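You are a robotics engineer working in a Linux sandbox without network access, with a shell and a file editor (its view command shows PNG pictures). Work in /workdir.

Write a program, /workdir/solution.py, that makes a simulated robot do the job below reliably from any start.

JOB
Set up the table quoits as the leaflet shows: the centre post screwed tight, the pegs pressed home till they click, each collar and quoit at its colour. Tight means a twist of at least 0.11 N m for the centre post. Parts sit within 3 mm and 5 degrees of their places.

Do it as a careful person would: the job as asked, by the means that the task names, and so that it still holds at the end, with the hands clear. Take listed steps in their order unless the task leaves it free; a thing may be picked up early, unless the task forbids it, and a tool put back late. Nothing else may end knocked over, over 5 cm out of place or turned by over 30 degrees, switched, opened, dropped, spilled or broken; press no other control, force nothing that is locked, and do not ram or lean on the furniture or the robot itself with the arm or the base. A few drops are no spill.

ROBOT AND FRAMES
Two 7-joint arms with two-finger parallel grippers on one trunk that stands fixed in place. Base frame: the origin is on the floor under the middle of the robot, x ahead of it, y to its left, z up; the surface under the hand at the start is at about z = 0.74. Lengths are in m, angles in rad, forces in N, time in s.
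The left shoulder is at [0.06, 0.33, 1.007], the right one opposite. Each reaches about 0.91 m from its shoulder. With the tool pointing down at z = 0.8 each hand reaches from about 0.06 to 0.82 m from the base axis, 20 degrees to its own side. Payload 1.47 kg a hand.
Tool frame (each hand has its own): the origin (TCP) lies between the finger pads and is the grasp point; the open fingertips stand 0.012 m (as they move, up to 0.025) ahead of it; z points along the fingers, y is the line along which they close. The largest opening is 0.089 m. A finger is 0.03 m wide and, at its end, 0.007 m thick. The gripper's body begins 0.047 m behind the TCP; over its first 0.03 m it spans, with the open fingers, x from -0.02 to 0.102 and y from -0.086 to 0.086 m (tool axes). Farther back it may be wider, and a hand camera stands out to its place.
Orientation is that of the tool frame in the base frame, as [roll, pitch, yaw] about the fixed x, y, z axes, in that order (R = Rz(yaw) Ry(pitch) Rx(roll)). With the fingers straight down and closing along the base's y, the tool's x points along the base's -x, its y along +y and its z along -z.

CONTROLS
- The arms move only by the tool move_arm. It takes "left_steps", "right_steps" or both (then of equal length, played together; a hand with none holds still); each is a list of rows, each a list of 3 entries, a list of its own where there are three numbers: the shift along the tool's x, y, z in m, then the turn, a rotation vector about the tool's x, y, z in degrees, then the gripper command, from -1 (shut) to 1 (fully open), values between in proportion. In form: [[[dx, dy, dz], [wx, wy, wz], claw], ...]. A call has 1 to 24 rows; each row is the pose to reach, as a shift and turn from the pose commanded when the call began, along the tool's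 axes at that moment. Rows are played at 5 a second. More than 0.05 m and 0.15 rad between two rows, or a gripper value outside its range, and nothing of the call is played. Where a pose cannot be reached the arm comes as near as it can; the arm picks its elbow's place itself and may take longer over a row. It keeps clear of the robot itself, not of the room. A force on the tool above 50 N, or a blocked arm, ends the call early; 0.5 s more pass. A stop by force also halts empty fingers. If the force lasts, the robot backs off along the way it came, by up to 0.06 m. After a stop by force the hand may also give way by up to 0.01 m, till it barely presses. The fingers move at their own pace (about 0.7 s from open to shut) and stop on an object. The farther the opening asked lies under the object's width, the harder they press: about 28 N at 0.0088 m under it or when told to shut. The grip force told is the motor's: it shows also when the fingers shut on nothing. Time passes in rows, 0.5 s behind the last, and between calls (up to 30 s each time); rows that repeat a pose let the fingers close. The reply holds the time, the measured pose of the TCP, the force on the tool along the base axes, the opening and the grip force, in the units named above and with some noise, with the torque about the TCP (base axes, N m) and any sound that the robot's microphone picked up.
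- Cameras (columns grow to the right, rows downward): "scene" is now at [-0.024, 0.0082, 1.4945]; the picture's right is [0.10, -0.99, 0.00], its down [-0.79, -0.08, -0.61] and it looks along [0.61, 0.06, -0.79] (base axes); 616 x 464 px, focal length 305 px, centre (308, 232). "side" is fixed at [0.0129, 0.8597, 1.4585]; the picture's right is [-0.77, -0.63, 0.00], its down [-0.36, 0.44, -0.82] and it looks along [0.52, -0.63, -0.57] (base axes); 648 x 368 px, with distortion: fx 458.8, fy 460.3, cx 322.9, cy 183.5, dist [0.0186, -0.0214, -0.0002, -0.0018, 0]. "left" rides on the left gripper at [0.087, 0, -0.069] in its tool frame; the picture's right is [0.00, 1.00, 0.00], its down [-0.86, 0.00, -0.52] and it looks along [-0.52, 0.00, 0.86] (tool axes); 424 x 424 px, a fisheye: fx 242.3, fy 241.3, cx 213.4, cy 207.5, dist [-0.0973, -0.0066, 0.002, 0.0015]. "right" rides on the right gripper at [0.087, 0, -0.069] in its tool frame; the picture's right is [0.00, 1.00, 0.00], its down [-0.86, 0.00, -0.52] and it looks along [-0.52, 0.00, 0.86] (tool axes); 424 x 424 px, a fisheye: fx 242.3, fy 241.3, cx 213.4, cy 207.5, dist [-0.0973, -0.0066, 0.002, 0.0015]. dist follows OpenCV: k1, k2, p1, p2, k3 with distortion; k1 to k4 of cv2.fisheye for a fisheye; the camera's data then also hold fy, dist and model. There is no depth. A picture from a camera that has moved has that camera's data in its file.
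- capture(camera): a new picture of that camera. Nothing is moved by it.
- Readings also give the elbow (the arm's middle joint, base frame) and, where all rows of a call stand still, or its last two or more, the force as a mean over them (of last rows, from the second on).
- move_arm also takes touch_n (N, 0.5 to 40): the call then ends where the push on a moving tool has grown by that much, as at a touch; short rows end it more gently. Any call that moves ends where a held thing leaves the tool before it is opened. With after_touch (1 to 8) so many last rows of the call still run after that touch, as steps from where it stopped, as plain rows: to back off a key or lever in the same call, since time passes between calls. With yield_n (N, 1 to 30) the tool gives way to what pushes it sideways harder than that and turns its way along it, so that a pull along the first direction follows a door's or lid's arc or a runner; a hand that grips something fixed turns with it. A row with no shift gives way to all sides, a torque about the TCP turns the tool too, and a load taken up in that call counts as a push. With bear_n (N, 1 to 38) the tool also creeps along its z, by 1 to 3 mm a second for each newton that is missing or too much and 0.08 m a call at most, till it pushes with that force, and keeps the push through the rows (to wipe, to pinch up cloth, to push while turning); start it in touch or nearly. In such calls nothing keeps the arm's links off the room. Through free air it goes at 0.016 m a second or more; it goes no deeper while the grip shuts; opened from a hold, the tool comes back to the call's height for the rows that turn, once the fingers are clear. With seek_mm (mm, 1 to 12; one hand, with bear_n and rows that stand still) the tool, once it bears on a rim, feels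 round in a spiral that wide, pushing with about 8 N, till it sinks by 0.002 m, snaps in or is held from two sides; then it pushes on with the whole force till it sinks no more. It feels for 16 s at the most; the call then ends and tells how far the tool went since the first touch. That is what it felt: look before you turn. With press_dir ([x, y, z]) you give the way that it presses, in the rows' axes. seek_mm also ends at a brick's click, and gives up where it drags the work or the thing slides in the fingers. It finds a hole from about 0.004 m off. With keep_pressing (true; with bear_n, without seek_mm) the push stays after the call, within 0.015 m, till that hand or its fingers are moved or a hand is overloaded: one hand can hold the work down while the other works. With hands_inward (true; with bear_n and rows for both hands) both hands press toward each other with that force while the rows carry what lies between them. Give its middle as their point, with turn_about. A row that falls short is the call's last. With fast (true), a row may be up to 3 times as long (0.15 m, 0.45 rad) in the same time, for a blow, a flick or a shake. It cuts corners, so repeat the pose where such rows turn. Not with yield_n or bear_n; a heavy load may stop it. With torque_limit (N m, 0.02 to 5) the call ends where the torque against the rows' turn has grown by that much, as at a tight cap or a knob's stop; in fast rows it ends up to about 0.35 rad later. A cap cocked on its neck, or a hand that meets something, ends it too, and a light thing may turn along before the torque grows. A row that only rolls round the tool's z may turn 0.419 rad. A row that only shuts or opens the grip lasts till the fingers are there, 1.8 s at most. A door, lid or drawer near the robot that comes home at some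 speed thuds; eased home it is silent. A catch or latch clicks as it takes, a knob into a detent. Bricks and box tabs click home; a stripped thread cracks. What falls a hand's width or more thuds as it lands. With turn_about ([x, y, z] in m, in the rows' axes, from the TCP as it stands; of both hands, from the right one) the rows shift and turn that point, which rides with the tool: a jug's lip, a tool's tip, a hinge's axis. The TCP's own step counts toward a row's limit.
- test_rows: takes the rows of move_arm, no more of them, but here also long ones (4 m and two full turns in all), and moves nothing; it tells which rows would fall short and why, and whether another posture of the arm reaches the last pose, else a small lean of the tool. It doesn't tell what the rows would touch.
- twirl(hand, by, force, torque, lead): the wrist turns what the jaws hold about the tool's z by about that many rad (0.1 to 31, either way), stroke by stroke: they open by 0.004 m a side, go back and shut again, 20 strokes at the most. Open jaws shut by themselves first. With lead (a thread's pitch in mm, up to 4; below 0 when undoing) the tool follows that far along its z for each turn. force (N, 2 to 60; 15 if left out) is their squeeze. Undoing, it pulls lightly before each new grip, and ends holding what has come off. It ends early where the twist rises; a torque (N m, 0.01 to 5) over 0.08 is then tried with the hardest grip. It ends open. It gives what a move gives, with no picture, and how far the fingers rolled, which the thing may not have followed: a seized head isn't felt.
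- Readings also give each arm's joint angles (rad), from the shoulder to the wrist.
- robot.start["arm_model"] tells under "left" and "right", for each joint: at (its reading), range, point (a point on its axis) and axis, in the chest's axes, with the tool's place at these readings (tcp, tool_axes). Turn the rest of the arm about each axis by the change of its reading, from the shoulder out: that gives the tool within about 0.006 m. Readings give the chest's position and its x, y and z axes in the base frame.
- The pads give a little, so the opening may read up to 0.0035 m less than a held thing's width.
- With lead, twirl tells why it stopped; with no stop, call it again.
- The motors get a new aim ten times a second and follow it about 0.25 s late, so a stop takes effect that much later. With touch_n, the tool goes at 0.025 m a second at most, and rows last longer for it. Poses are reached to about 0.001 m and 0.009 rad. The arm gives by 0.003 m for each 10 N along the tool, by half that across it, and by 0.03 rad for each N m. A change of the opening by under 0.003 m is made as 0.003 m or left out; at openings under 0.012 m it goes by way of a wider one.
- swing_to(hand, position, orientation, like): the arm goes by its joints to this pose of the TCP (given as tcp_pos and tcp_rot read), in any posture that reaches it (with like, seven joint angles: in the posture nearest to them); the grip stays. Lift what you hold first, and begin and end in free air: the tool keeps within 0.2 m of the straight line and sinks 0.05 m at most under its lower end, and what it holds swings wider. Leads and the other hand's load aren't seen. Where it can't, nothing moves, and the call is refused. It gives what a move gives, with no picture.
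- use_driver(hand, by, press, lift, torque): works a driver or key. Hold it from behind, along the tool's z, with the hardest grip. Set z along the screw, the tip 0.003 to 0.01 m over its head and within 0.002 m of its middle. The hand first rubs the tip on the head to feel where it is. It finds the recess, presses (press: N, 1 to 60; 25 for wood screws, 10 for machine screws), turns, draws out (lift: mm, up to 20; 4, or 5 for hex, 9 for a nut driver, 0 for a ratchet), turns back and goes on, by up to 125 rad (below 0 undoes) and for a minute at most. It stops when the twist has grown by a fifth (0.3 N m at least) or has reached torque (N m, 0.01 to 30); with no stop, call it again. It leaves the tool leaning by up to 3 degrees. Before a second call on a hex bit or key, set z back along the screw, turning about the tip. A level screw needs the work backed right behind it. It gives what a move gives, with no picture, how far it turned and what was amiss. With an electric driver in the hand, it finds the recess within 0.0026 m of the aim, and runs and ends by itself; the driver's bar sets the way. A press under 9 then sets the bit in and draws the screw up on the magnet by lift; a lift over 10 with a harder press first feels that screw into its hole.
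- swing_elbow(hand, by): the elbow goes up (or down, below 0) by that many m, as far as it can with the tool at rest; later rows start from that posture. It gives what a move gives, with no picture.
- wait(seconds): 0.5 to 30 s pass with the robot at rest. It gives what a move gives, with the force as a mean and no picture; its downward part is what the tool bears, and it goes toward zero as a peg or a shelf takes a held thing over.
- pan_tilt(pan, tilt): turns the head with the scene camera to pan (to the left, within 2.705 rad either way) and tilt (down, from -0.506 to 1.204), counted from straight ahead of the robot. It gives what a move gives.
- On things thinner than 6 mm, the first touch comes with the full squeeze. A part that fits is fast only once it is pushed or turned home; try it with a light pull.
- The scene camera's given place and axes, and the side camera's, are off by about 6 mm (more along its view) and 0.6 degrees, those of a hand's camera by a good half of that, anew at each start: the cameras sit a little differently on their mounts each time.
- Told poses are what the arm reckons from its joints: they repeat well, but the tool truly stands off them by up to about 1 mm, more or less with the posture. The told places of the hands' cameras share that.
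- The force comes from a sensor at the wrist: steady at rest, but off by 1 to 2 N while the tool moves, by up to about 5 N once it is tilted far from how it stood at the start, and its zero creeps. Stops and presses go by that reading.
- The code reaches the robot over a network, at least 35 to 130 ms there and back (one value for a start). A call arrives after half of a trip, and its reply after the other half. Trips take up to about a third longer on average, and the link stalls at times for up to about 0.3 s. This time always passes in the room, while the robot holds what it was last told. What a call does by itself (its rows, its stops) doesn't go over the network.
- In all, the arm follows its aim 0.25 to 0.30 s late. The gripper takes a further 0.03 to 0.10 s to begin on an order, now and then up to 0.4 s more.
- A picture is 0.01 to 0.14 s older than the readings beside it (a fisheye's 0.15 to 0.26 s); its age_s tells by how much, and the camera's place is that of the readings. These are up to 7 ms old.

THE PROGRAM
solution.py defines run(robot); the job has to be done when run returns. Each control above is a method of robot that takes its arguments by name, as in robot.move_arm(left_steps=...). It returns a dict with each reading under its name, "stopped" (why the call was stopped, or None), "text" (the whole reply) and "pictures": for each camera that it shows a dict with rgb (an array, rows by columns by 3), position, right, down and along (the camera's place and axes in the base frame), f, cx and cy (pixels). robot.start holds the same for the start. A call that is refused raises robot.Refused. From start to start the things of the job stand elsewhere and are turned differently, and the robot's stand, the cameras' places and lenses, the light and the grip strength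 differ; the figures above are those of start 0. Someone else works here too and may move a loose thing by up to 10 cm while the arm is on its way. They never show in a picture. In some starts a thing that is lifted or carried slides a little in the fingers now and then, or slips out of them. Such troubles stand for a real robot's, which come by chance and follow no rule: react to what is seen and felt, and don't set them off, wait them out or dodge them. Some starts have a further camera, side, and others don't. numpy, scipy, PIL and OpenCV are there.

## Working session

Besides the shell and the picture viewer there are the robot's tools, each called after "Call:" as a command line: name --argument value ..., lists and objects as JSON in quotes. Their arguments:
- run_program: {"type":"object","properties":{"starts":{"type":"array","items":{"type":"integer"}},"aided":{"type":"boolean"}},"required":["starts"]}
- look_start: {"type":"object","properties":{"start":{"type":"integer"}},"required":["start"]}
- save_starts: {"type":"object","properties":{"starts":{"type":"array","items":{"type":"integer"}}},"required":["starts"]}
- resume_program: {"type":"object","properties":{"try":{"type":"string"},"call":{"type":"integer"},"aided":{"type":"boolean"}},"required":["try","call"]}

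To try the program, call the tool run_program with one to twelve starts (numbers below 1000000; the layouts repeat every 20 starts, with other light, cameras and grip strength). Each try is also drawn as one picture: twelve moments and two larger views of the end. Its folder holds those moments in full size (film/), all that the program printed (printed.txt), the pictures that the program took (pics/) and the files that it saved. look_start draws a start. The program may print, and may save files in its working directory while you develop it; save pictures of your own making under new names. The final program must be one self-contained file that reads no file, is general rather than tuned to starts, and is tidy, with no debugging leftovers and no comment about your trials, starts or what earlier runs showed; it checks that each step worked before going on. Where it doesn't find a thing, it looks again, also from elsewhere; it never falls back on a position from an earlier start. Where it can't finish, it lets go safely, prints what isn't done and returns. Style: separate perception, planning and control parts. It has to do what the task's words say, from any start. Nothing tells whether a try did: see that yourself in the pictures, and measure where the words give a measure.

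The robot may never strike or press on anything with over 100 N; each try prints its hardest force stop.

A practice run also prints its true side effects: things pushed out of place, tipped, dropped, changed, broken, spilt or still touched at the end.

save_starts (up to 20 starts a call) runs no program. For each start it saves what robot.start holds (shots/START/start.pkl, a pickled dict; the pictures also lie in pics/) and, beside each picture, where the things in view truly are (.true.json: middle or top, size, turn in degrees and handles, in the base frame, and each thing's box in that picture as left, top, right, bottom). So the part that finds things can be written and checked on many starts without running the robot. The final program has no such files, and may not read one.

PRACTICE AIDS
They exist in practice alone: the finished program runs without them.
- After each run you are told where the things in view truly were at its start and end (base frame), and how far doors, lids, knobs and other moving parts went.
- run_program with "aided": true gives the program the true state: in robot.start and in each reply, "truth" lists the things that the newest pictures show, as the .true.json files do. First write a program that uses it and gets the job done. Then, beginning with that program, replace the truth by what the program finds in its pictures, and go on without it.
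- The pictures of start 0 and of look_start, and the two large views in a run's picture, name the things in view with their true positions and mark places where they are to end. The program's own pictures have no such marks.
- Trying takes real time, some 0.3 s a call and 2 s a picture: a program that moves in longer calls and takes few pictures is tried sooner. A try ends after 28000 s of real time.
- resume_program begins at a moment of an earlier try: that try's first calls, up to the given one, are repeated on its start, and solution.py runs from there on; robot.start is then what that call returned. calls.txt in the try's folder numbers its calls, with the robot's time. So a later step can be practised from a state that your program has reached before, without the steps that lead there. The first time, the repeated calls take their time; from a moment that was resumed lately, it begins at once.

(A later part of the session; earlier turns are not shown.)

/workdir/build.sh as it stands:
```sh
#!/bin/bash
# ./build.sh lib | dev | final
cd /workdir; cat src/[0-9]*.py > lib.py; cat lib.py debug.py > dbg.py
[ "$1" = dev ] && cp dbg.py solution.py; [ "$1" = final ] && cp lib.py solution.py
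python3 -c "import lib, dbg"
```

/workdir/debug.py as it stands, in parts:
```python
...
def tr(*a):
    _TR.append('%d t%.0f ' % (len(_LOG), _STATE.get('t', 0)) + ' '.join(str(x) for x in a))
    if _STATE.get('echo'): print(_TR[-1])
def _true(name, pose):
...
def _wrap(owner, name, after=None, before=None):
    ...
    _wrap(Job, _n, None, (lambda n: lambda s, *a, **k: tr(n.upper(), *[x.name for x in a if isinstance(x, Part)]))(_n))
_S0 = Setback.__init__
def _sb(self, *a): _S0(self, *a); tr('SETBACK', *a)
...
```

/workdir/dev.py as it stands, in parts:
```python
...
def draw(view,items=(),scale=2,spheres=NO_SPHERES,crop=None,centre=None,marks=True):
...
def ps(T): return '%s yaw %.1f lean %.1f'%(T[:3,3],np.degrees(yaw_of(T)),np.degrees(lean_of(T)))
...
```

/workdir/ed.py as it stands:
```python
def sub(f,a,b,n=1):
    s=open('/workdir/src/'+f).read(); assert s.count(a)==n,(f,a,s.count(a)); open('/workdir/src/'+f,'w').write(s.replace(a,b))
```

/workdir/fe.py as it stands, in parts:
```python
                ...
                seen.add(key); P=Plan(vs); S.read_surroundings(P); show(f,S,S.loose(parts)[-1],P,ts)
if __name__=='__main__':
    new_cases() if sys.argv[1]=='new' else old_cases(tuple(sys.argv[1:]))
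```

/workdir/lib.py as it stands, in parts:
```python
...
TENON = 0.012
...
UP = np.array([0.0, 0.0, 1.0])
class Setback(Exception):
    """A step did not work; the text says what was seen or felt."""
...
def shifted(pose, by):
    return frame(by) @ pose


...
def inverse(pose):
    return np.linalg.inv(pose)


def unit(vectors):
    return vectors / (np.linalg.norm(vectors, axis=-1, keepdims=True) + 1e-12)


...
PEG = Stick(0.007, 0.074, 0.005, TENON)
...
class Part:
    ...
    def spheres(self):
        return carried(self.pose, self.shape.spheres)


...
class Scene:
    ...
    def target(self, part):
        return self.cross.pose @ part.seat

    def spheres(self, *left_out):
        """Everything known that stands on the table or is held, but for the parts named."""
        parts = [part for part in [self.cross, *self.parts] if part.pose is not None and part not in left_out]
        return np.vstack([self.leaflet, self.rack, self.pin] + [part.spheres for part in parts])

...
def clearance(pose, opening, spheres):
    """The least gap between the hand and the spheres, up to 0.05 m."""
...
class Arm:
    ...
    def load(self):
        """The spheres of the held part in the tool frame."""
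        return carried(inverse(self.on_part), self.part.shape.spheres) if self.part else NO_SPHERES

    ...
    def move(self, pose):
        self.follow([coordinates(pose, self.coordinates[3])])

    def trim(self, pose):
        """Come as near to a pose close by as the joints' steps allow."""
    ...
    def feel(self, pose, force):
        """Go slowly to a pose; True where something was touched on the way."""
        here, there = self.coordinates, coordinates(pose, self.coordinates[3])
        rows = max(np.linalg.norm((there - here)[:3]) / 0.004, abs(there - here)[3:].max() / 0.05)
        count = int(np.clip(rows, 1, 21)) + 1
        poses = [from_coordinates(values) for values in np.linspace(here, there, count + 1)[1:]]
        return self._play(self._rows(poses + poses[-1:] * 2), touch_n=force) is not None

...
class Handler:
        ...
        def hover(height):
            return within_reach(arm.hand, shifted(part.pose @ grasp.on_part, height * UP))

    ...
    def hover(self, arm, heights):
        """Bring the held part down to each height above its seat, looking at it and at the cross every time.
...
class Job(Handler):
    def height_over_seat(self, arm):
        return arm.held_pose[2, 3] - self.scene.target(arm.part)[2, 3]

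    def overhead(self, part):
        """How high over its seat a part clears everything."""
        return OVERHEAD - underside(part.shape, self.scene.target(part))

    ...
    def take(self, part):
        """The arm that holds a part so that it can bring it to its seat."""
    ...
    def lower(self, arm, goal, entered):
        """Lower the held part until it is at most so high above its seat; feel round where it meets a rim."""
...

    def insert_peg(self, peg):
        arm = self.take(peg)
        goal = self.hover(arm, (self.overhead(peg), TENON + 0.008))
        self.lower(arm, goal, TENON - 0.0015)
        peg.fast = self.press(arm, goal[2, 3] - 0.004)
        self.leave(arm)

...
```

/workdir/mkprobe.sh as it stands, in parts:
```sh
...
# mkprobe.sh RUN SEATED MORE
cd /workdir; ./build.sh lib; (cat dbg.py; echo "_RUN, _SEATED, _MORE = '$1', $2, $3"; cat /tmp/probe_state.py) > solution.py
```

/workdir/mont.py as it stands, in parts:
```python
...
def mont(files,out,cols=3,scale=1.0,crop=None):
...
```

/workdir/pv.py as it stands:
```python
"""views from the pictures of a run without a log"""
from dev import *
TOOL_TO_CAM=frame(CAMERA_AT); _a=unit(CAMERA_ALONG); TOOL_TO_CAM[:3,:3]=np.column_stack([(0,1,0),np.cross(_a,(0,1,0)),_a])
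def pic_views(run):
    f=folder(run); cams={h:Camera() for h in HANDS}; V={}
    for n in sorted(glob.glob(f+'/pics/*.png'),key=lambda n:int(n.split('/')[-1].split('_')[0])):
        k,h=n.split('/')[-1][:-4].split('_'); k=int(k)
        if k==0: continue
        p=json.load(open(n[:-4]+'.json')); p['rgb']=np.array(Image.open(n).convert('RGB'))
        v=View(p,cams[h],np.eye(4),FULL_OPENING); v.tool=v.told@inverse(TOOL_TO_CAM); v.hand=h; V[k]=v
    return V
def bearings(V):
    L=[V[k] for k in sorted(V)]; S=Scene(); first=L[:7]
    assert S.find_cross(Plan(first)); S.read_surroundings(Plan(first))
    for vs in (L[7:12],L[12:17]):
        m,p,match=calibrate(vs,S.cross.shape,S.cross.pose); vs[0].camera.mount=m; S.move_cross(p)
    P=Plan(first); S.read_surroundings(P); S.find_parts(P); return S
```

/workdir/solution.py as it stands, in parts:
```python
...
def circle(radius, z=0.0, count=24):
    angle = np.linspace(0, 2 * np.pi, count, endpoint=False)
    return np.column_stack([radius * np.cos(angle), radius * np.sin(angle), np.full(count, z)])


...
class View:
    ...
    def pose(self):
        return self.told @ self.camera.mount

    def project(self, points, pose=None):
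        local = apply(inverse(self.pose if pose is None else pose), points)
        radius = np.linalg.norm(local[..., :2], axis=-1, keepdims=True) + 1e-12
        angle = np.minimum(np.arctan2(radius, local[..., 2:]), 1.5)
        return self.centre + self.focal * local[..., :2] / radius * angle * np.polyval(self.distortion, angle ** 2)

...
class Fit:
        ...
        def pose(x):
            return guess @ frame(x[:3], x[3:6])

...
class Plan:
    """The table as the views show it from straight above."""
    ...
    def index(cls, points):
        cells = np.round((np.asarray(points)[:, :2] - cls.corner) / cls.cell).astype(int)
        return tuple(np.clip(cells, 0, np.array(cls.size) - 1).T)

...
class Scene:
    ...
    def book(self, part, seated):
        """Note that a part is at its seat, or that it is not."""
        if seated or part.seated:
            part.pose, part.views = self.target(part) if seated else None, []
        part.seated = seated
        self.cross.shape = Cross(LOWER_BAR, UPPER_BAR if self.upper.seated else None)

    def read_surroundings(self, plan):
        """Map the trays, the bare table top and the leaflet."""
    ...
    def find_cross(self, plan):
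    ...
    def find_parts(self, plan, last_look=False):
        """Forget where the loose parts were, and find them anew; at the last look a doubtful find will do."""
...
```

```bash
cd /workdir && cp old/final_036.py solution.py; cat > /tmp/g.py <<'E'
import sys; sys.path.insert(0,'/workdir')
from pv import *
V=pic_views('036_108'); S=bearings(V); ks=sorted(V)
for p in [S.upper,S.post]+S.pegs[:1]: S.book(p,True); p.fast=True
i=ks.index(255); P=Plan([V[k] for k in ks[i:i+7]]); S.find_cross(P); S.read_surroundings(P); S.find_parts(P)
if __name__=='__main__':
    print([ps(p.pose) if p.pose is not None else None for p in S.pegs[1:]], S.leaflet[S.leaflet[:,2]<.75][::4,:2].round(3).tolist())
    for p in S.pegs[1:3]: S.book(p,True); p.fast=True
    at=np.array([.748,.152,.747]); ims=[]
    for k in (267,269,349,351) if 351 in V else (267,269,349):
        v=V[k]; im=draw(v,scale=4,crop=50,centre=at)
        ims.append(im)
    near=sorted(ks[i:],key=lambda k:np.linalg.norm(V[k].pose[:3,3]-at))[:4]; print(near)
    for k in near:
        v=V[k]; im=draw(v,scale=2)
        for q in S.leaflet[S.leaflet[:,2]<.75]: cv2.circle(im,tuple((v.project(q[:3])*2).astype(int)),3,(255,0,0),-1)
        c=(np.clip(v.project(at),100,324)*2).astype(int); ims.append(im[c[1]-200:c[1]+200,c[0]-200:c[0]+200].copy())
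    mont(ims,'/tmp/m.png',4,1)
E
python3 /tmp/g.py
```

```text
['[0.6307 0.4556 0.7881] yaw -0.0 lean 0.1', '[0.6357 0.5053 0.7878] yaw -0.0 lean 0.2', '[0.6392 0.1658 0.747 ] yaw -124.8 lean 90.0'] [[0.756, -0.156], [0.759, -0.076], [0.762, 0.004], [0.765, 0.084], [0.768, 0.164], [0.77, 0.244]]
[286, 318, 301, 334]
```

View /tmp/m.png

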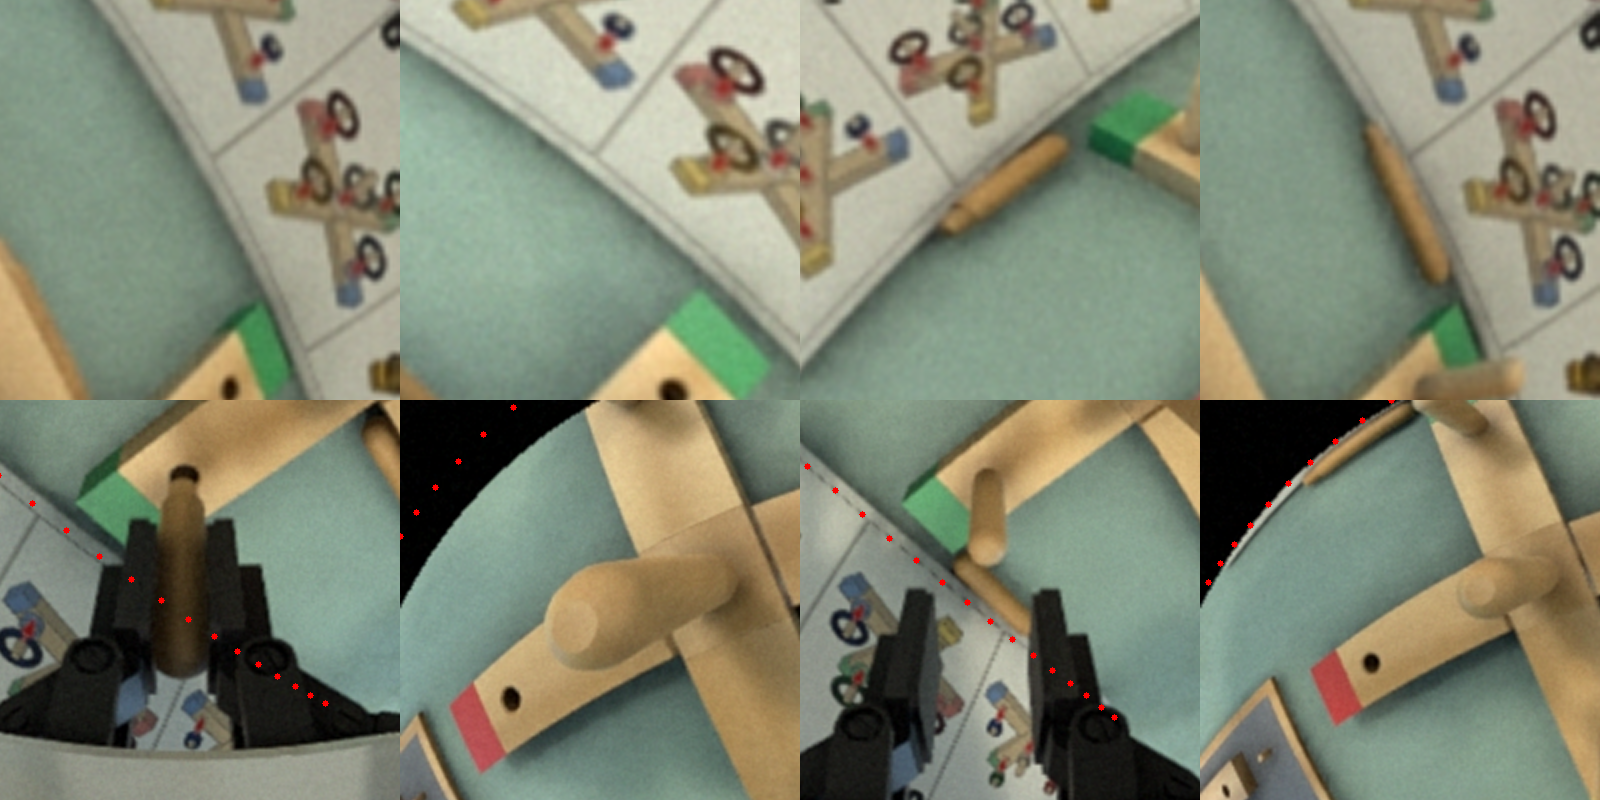

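```bash
cd /workdir && cat > /tmp/h.py <<'E'
import glob, pickle, re, numpy as np
rows=[]; lands={}
for f in sorted(glob.glob('/workdir/runs/0[23]*_start*/log.pkl')):
    run=f.split('/')[-2]
    try: st,L=pickle.load(open(f,'rb')); tr=open(f.replace('log.pkl','trace.txt')).read()
    except Exception: continue
    m=re.findall(r'leaflet \[\s*([\d.]+)\s+(-?[\d.]+).*?\] \[\s*([\d.]+)\s+(-?[\d.]+)',tr); lf=np.array(m[0],float) if m else None
    for name,k,r in L:
        if not isinstance(r,dict) or 'truth' not in r: continue
        T=r['truth']['things'] if isinstance(r['truth'],dict) else r['truth']
        if name=='capture':
            for t in T:
                if t['name'] in('peg','centre post') and t['tilt']>80 and t['centre'][2]<.775 or 'collar' in t['name'] and 50<t['tilt']<130 and t['centre'][2]<.76:
                    lands.setdefault((run,t['name'][-6:]),[]).append((tuple(np.round(t['centre'],2)),lf))
        if name=='move_arm' and k.get('touch_n')==4 and run>'024':
            h='left' if 'left_steps' in k else 'right'; p=np.array(r[h+'_tcp_pos'])
            c=[t for t in T if t['name']=='peg' and np.linalg.norm(np.array(t['centre'])[:2]-p[:2])<.01]
            if c and abs(r[h+'_gripper_width']-.014)<.002 and r['stopped']: rows.append((c[0]['centre'][2],p[2],r[h+'_force'][2]))
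rows=np.array(rows)
for z in sorted(set(rows[:,0])):
    s=rows[rows[:,0]==z]; print(z,len(s),'tcp',s[:,1].min(),np.median(s[:,1]),s[:,1].max(),'F',s[:,2].min(),s[:,2].max())
n=0;near=[]
for (run,nm),v in lands.items():
    ps=sorted(set(p for p,_ in v)); lf=v[0][1]; n+=1
    for p in ps:
        if lf is not None and p[0]>lf[0]-.055 and lf[1]<p[1]<lf[3]: near.append((run,nm,[float(x) for x in p],float(lf[0])))
print(n,'run/kind pairs'); [print(x) for x in near]
E
python3 /tmp/h.py
```

```text
0.789 1 tcp 0.8107 0.8107 0.8107 F -0.7 -0.7
0.79 17 tcp 0.8103 0.8123 0.8139 F -1.9 0.0
0.791 8 tcp 0.8116 0.8127 0.8142 F -2.1 0.3
0.792 22 tcp 0.8132 0.814 0.8175 F -2.2 -1.1
0.793 25 tcp 0.8138 0.8153 0.8184 F -2.1 0.3
0.794 15 tcp 0.8148 0.8164 0.8181 F -2.1 2.2
0.795 2 tcp 0.8177 0.8181499999999999 0.8186 F -1.5 0.0
0.796 5 tcp 0.8163 0.8175 0.8188 F -0.1 0.8
0.797 3 tcp 0.8091 0.8098 0.8175 F 0.4 1.0
26 run/kind pairs
('023_start51', 'peg', [0.8, 0.21, 0.75], 0.8119)
```

```bash
cd /workdir && python3 - <<'E'
from ed import sub
sub('60_job.py','''    def insert_peg(self, peg):
        arm = self.take(peg)
        goal = self.hover(arm, (self.overhead(peg), TENON + 0.008))
        self.lower(arm, goal, TENON - 0.0015)
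''','''    def gauge(self, arm, goal):
        """Touch the cross beside the hole to learn just how high the held peg's foot is; gives the corrected goal."""
        scene, level = self.scene, shifted(goal, TENON * UP)
        outward = 0.014 * unit((scene.target(arm.part) - scene.cross.pose)[:3, 3] * (1, 1, 0))
        aside = max(outward, -outward, key=lambda by: clearance(shifted(level, by), 0.02, scene.spheres(arm.part)))
        arm.move(shifted(level, aside + 0.008 * UP))
        if not arm.feel(shifted(goal, aside), 4):
            arm.misses += 1
            raise Setback("the %s did not meet the cross" % arm.part.name)
        error = (self.height_over_seat(arm) - TENON) * UP
        arm.on_part = inverse(shifted(arm.held_pose, -error)) @ arm.pose
        above = shifted(level, error + 0.008 * UP)
        arm.move(above)
        arm.trim(above)
        return shifted(goal, error)

    def insert_peg(self, peg):
        arm = self.take(peg)
        goal = self.gauge(arm, self.hover(arm, (self.overhead(peg), TENON + 0.008)))
        self.lower(arm, goal, TENON - 0.002)
''')
s=open('debug.py').read()
s=s.replace("_S0 = Setback.__init__","_wrap(Job, 'gauge', lambda r, s, arm, g: tr('  GAUGE', arm.part.name, '%.1f' % (1000 * (r - g)[2, 3])))\n_wrap(Job, 'height_over_seat', lambda r, s, arm: arm.part.shape is PEG and tr('  over', '%.1f' % (1000 * r), _true(arm.part.name, arm.held_pose)))\n_S0 = Setback.__init__")
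open('debug.py','w').write(s)
E
./build.sh dev; awk 'length>120' lib.py
```

```text
(no output)
```

Call:
run_program --starts '[128,126,130,131]' --aided true

```text
start 128: the program ran to its end; ended at 993 s after 545 calls; force stops 0; side effects: none; picture: runs/040_start128/film.png
truly, at the start (base frame, m): lower cross bar middle [0.605, 0.1, 0.757], turned -90.0 degrees; upper cross bar middle [0.437, 0.508, 0.758], turned 103.0 degrees; red collar middle [0.537, 0.361, 0.754], turned -95.0 degrees; red quoit middle [0.536, -0.326, 0.753], turned 135.0 degrees; blue collar middle [0.632, 0.609, 0.746], turned -86.0 degrees; blue quoit middle [0.487, -0.121, 0.753], turned 142.0 degrees; yellow collar middle [0.502, 0.286, 0.754], turned -131.0 degrees; yellow quoit middle [0.603, -0.205, 0.753], turned -86.0 degrees; green collar middle [0.542, 0.415, 0.754], turned -95.0 degrees; green quoit middle [0.429, -0.248, 0.753], turned 76.0 degrees; white collar middle [0.546, 0.468, 0.754], turned -95.0 degrees; white quoit middle [0.575, -0.104, 0.753], turned 75.0 degrees; centre post middle [0.618, 0.303, 0.79], turned -95.0 degrees; peg middle [0.635, 0.507, 0.788], turned -95.0 degrees; peg middle [0.631, 0.457, 0.788], turned -95.0 degrees; peg middle [0.627, 0.407, 0.788], turned -95.0 degrees
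truly, at the end (base frame, m): lower cross bar middle [0.599, 0.107, 0.757], turned -91.0 degrees; upper cross bar middle [0.598, 0.106, 0.75], turned -1.0 degrees; red collar middle [0.6, 0.196, 0.767], turned -106.0 degrees; red quoit middle [0.6, 0.197, 0.766], turned 74.0 degrees; blue collar middle [0.597, 0.017, 0.767], turned -143.0 degrees; blue quoit middle [0.598, 0.017, 0.766], turned 160.0 degrees; yellow collar middle [0.508, 0.108, 0.766], turned -143.0 degrees; yellow quoit middle [0.51, 0.109, 0.765], turned -48.0 degrees; green collar middle [0.688, 0.105, 0.766], turned 154.0 degrees; green quoit middle [0.688, 0.106, 0.765], turned -5.0 degrees; white collar middle [0.598, 0.107, 0.766], turned -131.0 degrees; white quoit middle [0.599, 0.107, 0.766], turned -145.0 degrees; centre post middle [0.599, 0.107, 0.802], turned -135.0 degrees; peg middle [0.6, 0.197, 0.785], turned -127.0 degrees; peg middle [0.508, 0.108, 0.785], turned -177.0 degrees; peg middle [0.688, 0.105, 0.785], turned 144.0 degrees
Setback while trying to put on the yellow quoit: the yellow quoit is not where it was.
The table quoits are set up.
calls 545 t 992.7 cpu 63

start 126: the program ran to its end; ended at 1065 s after 587 calls; force stops 0; side effects: none; picture: runs/040_start126/film.png
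truly, at the start (base frame, m): lower cross bar middle [0.605, 0.1, 0.757], turned -90.0 degrees; upper cross bar middle [0.475, 0.415, 0.758], turned -90.0 degrees; red collar middle [0.56, 0.361, 0.754], turned -90.0 degrees; red quoit middle [0.64, -0.392, 0.745], turned 91.0 degrees; blue collar middle [0.506, 0.595, 0.746], turned 39.0 degrees; blue quoit middle [0.495, -0.104, 0.753], turned 24.0 degrees; yellow collar middle [0.604, 0.307, 0.754], turned 150.0 degrees; yellow quoit middle [0.603, -0.231, 0.753], turned 3.0 degrees; green collar middle [0.56, 0.415, 0.754], turned -90.0 degrees; green quoit middle [0.404, -0.208, 0.75], turned -126.0 degrees; white collar middle [0.56, 0.469, 0.754], turned -90.0 degrees; white quoit middle [0.589, -0.102, 0.753], turned 37.0 degrees; centre post middle [0.645, 0.31, 0.79], turned -90.0 degrees; peg middle [0.645, 0.515, 0.788], turned -90.0 degrees; peg middle [0.645, 0.465, 0.788], turned -90.0 degrees; peg middle [0.645, 0.415, 0.788], turned -90.0 degrees
truly, at the end (base frame, m): lower cross bar middle [0.609, 0.109, 0.757], turned -91.0 degrees; upper cross bar middle [0.609, 0.108, 0.75], turned -1.0 degrees; red collar middle [0.611, 0.198, 0.767], turned -101.0 degrees; red quoit middle [0.611, 0.198, 0.766], turned -149.0 degrees; blue collar middle [0.608, 0.019, 0.767], turned -22.0 degrees; blue quoit middle [0.609, 0.019, 0.766], turned 40.0 degrees; yellow collar middle [0.52, 0.11, 0.766], turned 120.0 degrees; yellow quoit middle [0.52, 0.109, 0.765], turned 43.0 degrees; green collar middle [0.7, 0.108, 0.766], turned 178.0 degrees; green quoit middle [0.7, 0.108, 0.765], turned -34.0 degrees; white collar middle [0.609, 0.108, 0.766], turned -133.0 degrees; white quoit middle [0.609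, 0.109, 0.766], turned 63.0 degrees; centre post middle [0.609, 0.109, 0.802], turned -130.0 degrees; peg middle [0.611, 0.199, 0.786], turned -123.0 degrees; peg middle [0.52, 0.11, 0.786], turned -157.0 degrees; peg middle [0.699, 0.108, 0.785], turned -170.0 degrees
The table quoits are set up.
calls 587 t 1064.7 cpu 57

start 130: the program ran to its end; ended at 906 s after 527 calls; force stops 0; side effects: none; picture: runs/040_start130/film.png
truly, at the start (base frame, m): lower cross bar middle [0.705, 0.1, 0.757], turned -90.0 degrees; upper cross bar middle [0.824, 0.434, 0.75], turned -90.0 degrees; red collar middle [0.655, 0.379, 0.754], turned -83.0 degrees; red quoit middle [0.702, -0.37, 0.753], turned 29.0 degrees; blue collar middle [0.749, 0.638, 0.746], turned -44.0 degrees; blue quoit middle [0.589, -0.142, 0.753], turned -78.0 degrees; yellow collar middle [0.661, 0.325, 0.754], turned -83.0 degrees; yellow quoit middle [0.699, -0.266, 0.753], turned -111.0 degrees; green collar middle [0.648, 0.432, 0.754], turned -83.0 degrees; green quoit middle [0.585, -0.252, 0.753], turned 36.0 degrees; white collar middle [0.597, 0.473, 0.754], turned -106.0 degrees; white quoit middle [0.755, -0.17, 0.753], turned -38.0 degrees; centre post middle [0.745, 0.339, 0.79], turned -83.0 degrees; peg middle [0.72, 0.542, 0.788], turned -83.0 degrees; peg middle [0.726, 0.493, 0.788], turned -83.0 degrees; peg middle [0.732, 0.443, 0.788], turned -83.0 degrees
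truly, at the end (base frame, m): lower cross bar middle [0.699, 0.098, 0.757], turned -91.0 degrees; upper cross bar middle [0.699, 0.098, 0.75], turned -1.0 degrees; red collar middle [0.701, 0.188, 0.767], turned -92.0 degrees; red quoit middle [0.701, 0.189, 0.766], turned -22.0 degrees; blue collar middle [0.697, 0.008, 0.767], turned -98.0 degrees; blue quoit middle [0.697, 0.007, 0.766], turned -69.0 degrees; yellow collar middle [0.608, 0.099, 0.766], turned -52.0 degrees; yellow quoit middle [0.609, 0.1, 0.765], turned -82.0 degrees; green collar middle [0.789, 0.097, 0.766], turned -177.0 degrees; green quoit middle [0.789, 0.097, 0.765], turned 65.0 degrees; white collar middle [0.699, 0.098, 0.766], turned -135.0 degrees; white quoit middle [0.699, 0.099, 0.766], turned -10.0 degrees; centre post middle [0.699, 0.098, 0.802], turned -122.0 degrees; peg middle [0.701, 0.188, 0.786], turned -114.0 degrees; peg middle [0.608, 0.099, 0.786], turned -161.0 degrees; peg middle [0.789, 0.097, 0.785], turned -154.0 degrees
The table quoits are set up.
calls 527 t 905.6 cpu 49

start 131: the program ran to its end; ended at 1048 s after 557 calls; force stops 0; side effects: none; picture: runs/040_start131/film.png
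truly, at the start (base frame, m): lower cross bar middle [0.655, 0.1, 0.757], turned -90.0 degrees; upper cross bar middle [0.534, 0.442, 0.758], turned 115.0 degrees; red collar middle [0.65, 0.355, 0.754], turned 80.0 degrees; red quoit middle [0.642, -0.345, 0.753], turned -42.0 degrees; blue collar middle [0.733, 0.608, 0.746], turned 179.0 degrees; blue quoit middle [0.453, -0.133, 0.752], turned 103.0 degrees; yellow collar middle [0.675, 0.286, 0.754], turned -104.0 degrees; yellow quoit middle [0.649, -0.237, 0.753], turned -63.0 degrees; green collar middle [0.632, 0.407, 0.754], turned -89.0 degrees; green quoit middle [0.497, -0.283, 0.753], turned -173.0 degrees; white collar middle [0.649, 0.458, 0.754], turned -34.0 degrees; white quoit middle [0.607, -0.151, 0.753], turned -79.0 degrees; centre post middle [0.719, 0.304, 0.79], turned -89.0 degrees; peg middle [0.714, 0.509, 0.788], turned -89.0 degrees; peg middle [0.715, 0.459, 0.788], turned -89.0 degrees; peg middle [0.717, 0.409, 0.788], turned -89.0 degrees
truly, at the end (base frame, m): lower cross bar middle [0.656, 0.104, 0.757], turned -91.0 degrees; upper cross bar middle [0.656, 0.104, 0.75], turned 0.0 degrees; red collar middle [0.657, 0.194, 0.767], turned 70.0 degrees; red quoit middle [0.658, 0.195, 0.766], turned 88.0 degrees; blue collar middle [0.655, 0.014, 0.767], turned 126.0 degrees; blue quoit middle [0.656, 0.015, 0.766], turned -168.0 degrees; yellow collar middle [0.565, 0.105, 0.766], turned -134.0 degrees; yellow quoit middle [0.567, 0.105, 0.765], turned -33.0 degrees; green collar middle [0.746, 0.104, 0.766], turned -65.0 degrees; green quoit middle [0.747, 0.104, 0.765], turned -163.0 degrees; white collar middle [0.656, 0.105, 0.766], turned -64.0 degrees; white quoit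 middle [0.656, 0.104, 0.766], turned -71.0 degrees; centre post middle [0.656, 0.104, 0.802], turned -127.0 degrees; peg middle [0.565, 0.105, 0.785], turned -129.0 degrees; peg middle [0.745, 0.104, 0.785], turned -177.0 degrees; peg middle [0.657, 0.194, 0.785], turned -87.0 degrees
Setback while trying to put in the peg for green: the peg for green left the fingers.
The table quoits are set up.
calls 557 t 1048.0 cpu 75
```

```bash
cd /workdir; for s in 128 126 130 131; do echo "== $s"; grep -h 'GAUGE\|  over \|seek_mm\|snap' runs/040_start$s/trace.txt | awk '/GAUGE/{printf "\nG %s", $NF; f=1; next} f&&/  over /{printf " | o %s e%s", $4, substr($0, index($0,"err")+4, 17); next} f&&/seek_mm/{printf " SEEK"; next} f&&/snap/{printf " snap"; f=0}' | cut -c1-170; echo; done
```

```text
== 128

G -0.5 | o 6.8 e t350   over 6.8  | o 6.8 e t350   over 6.8  | o 6.8 e t350   over 6.8  snap
G -0.4 | o 6.3 e[  0.    0.8 -13. | o 6.3 e[  0.    0.8 -13. | o 6.3 e[  0.    0.8 -13. snap
G -0.1 | o 7.1 e[ -0.4  -0.8 -12. | o 7.1 e[ -0.4  -0.8 -12. | o 7.1 e[ -0.4  -0.8 -12. snap
G 0.2 | o 7.8 e[ -0.5  -0.7 -12. | o 7.8 e[ -0.5  -0.7 -12. | o 7.8 e[ -0.5  -0.7 -12. snap

== 126

G -0.9 | o 8.5 e t331   over 8.5  | o 8.5 e t331   over 8.5  | o 8.5 e t331   over 8.5  snap
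G -1.2 | o 10.5 e[ -2.1  -1.7 -10. SEEK | o 4.0 e[ -0.7  -1.3 -17. | o 4.0 e[ -0.7  -1.3 -17. snap
G -2.1 | o 7.0 e[ -2.5  -0.9 -15. | o 7.0 e[ -2.5  -0.9 -15. | o 7.0 e[ -2.5  -0.9 -15. snap
G -1.3 | o 10.6 e[ -0.4  -1.9 -11. SEEK | o 3.2 e[  0.3   0.3 -18. | o 3.2 e[  0.3   0.3 -18. snap

== 130

G 0.6 | o 7.6 e t383   over 7.6  | o 7.6 e t383   over 7.6  | o 7.6 e t383   over 7.6  snap
G 0.4 | o 8.2 e[ -0.4  -0.3 -11. | o 8.2 e[ -0.4  -0.3 -11. | o 8.2 e[ -0.4  -0.3 -11. snap
G 0.2 | o 7.6 e[ -0.9   0.9 -12. | o 7.6 e[ -0.9   0.9 -12. | o 7.6 e[ -0.9   0.9 -12. snap
G 0.3 | o 5.0 e[ -0.7  -0.1 -14. | o 5.0 e[ -0.7  -0.1 -14. | o 5.0 e[ -0.7  -0.1 -14. snap

== 131

G 0.6 | o 4.8 e t355   over 4.8  | o 4.8 e t355   over 4.8  | o 4.8 e t355   over 4.8  snap
G 1.3 | o 8.2 e[ 0.1  1.7 -9.8]  | o 8.2 e[ 0.1  1.7 -9.8]  | o 8.2 e[ 0.1  1.7 -9.8]  snap
G -0.3 | o 8.8 e[ -1.2   1.3 -11. | o 8.8 e[ -1.2   1.3 -11. | o 8.8 e[ -1.2   1.3 -11. snap
G 0.7 | o 8.5 e[ -0.6  -1.6 -11. | o 8.5 e[ -0.6  -1.6 -11. | o 8.5 e[ -0.6  -1.6 -11. snap
```

```bash
cd /workdir && ./build.sh final && cp -r src old/src_041 && cp solution.py old/final_041.py && awk 'length>120' solution.py | wc -l && md5sum solution.py
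```

```text
0
39d107e5c910d902e08bae635f7730c6  solution.py
```

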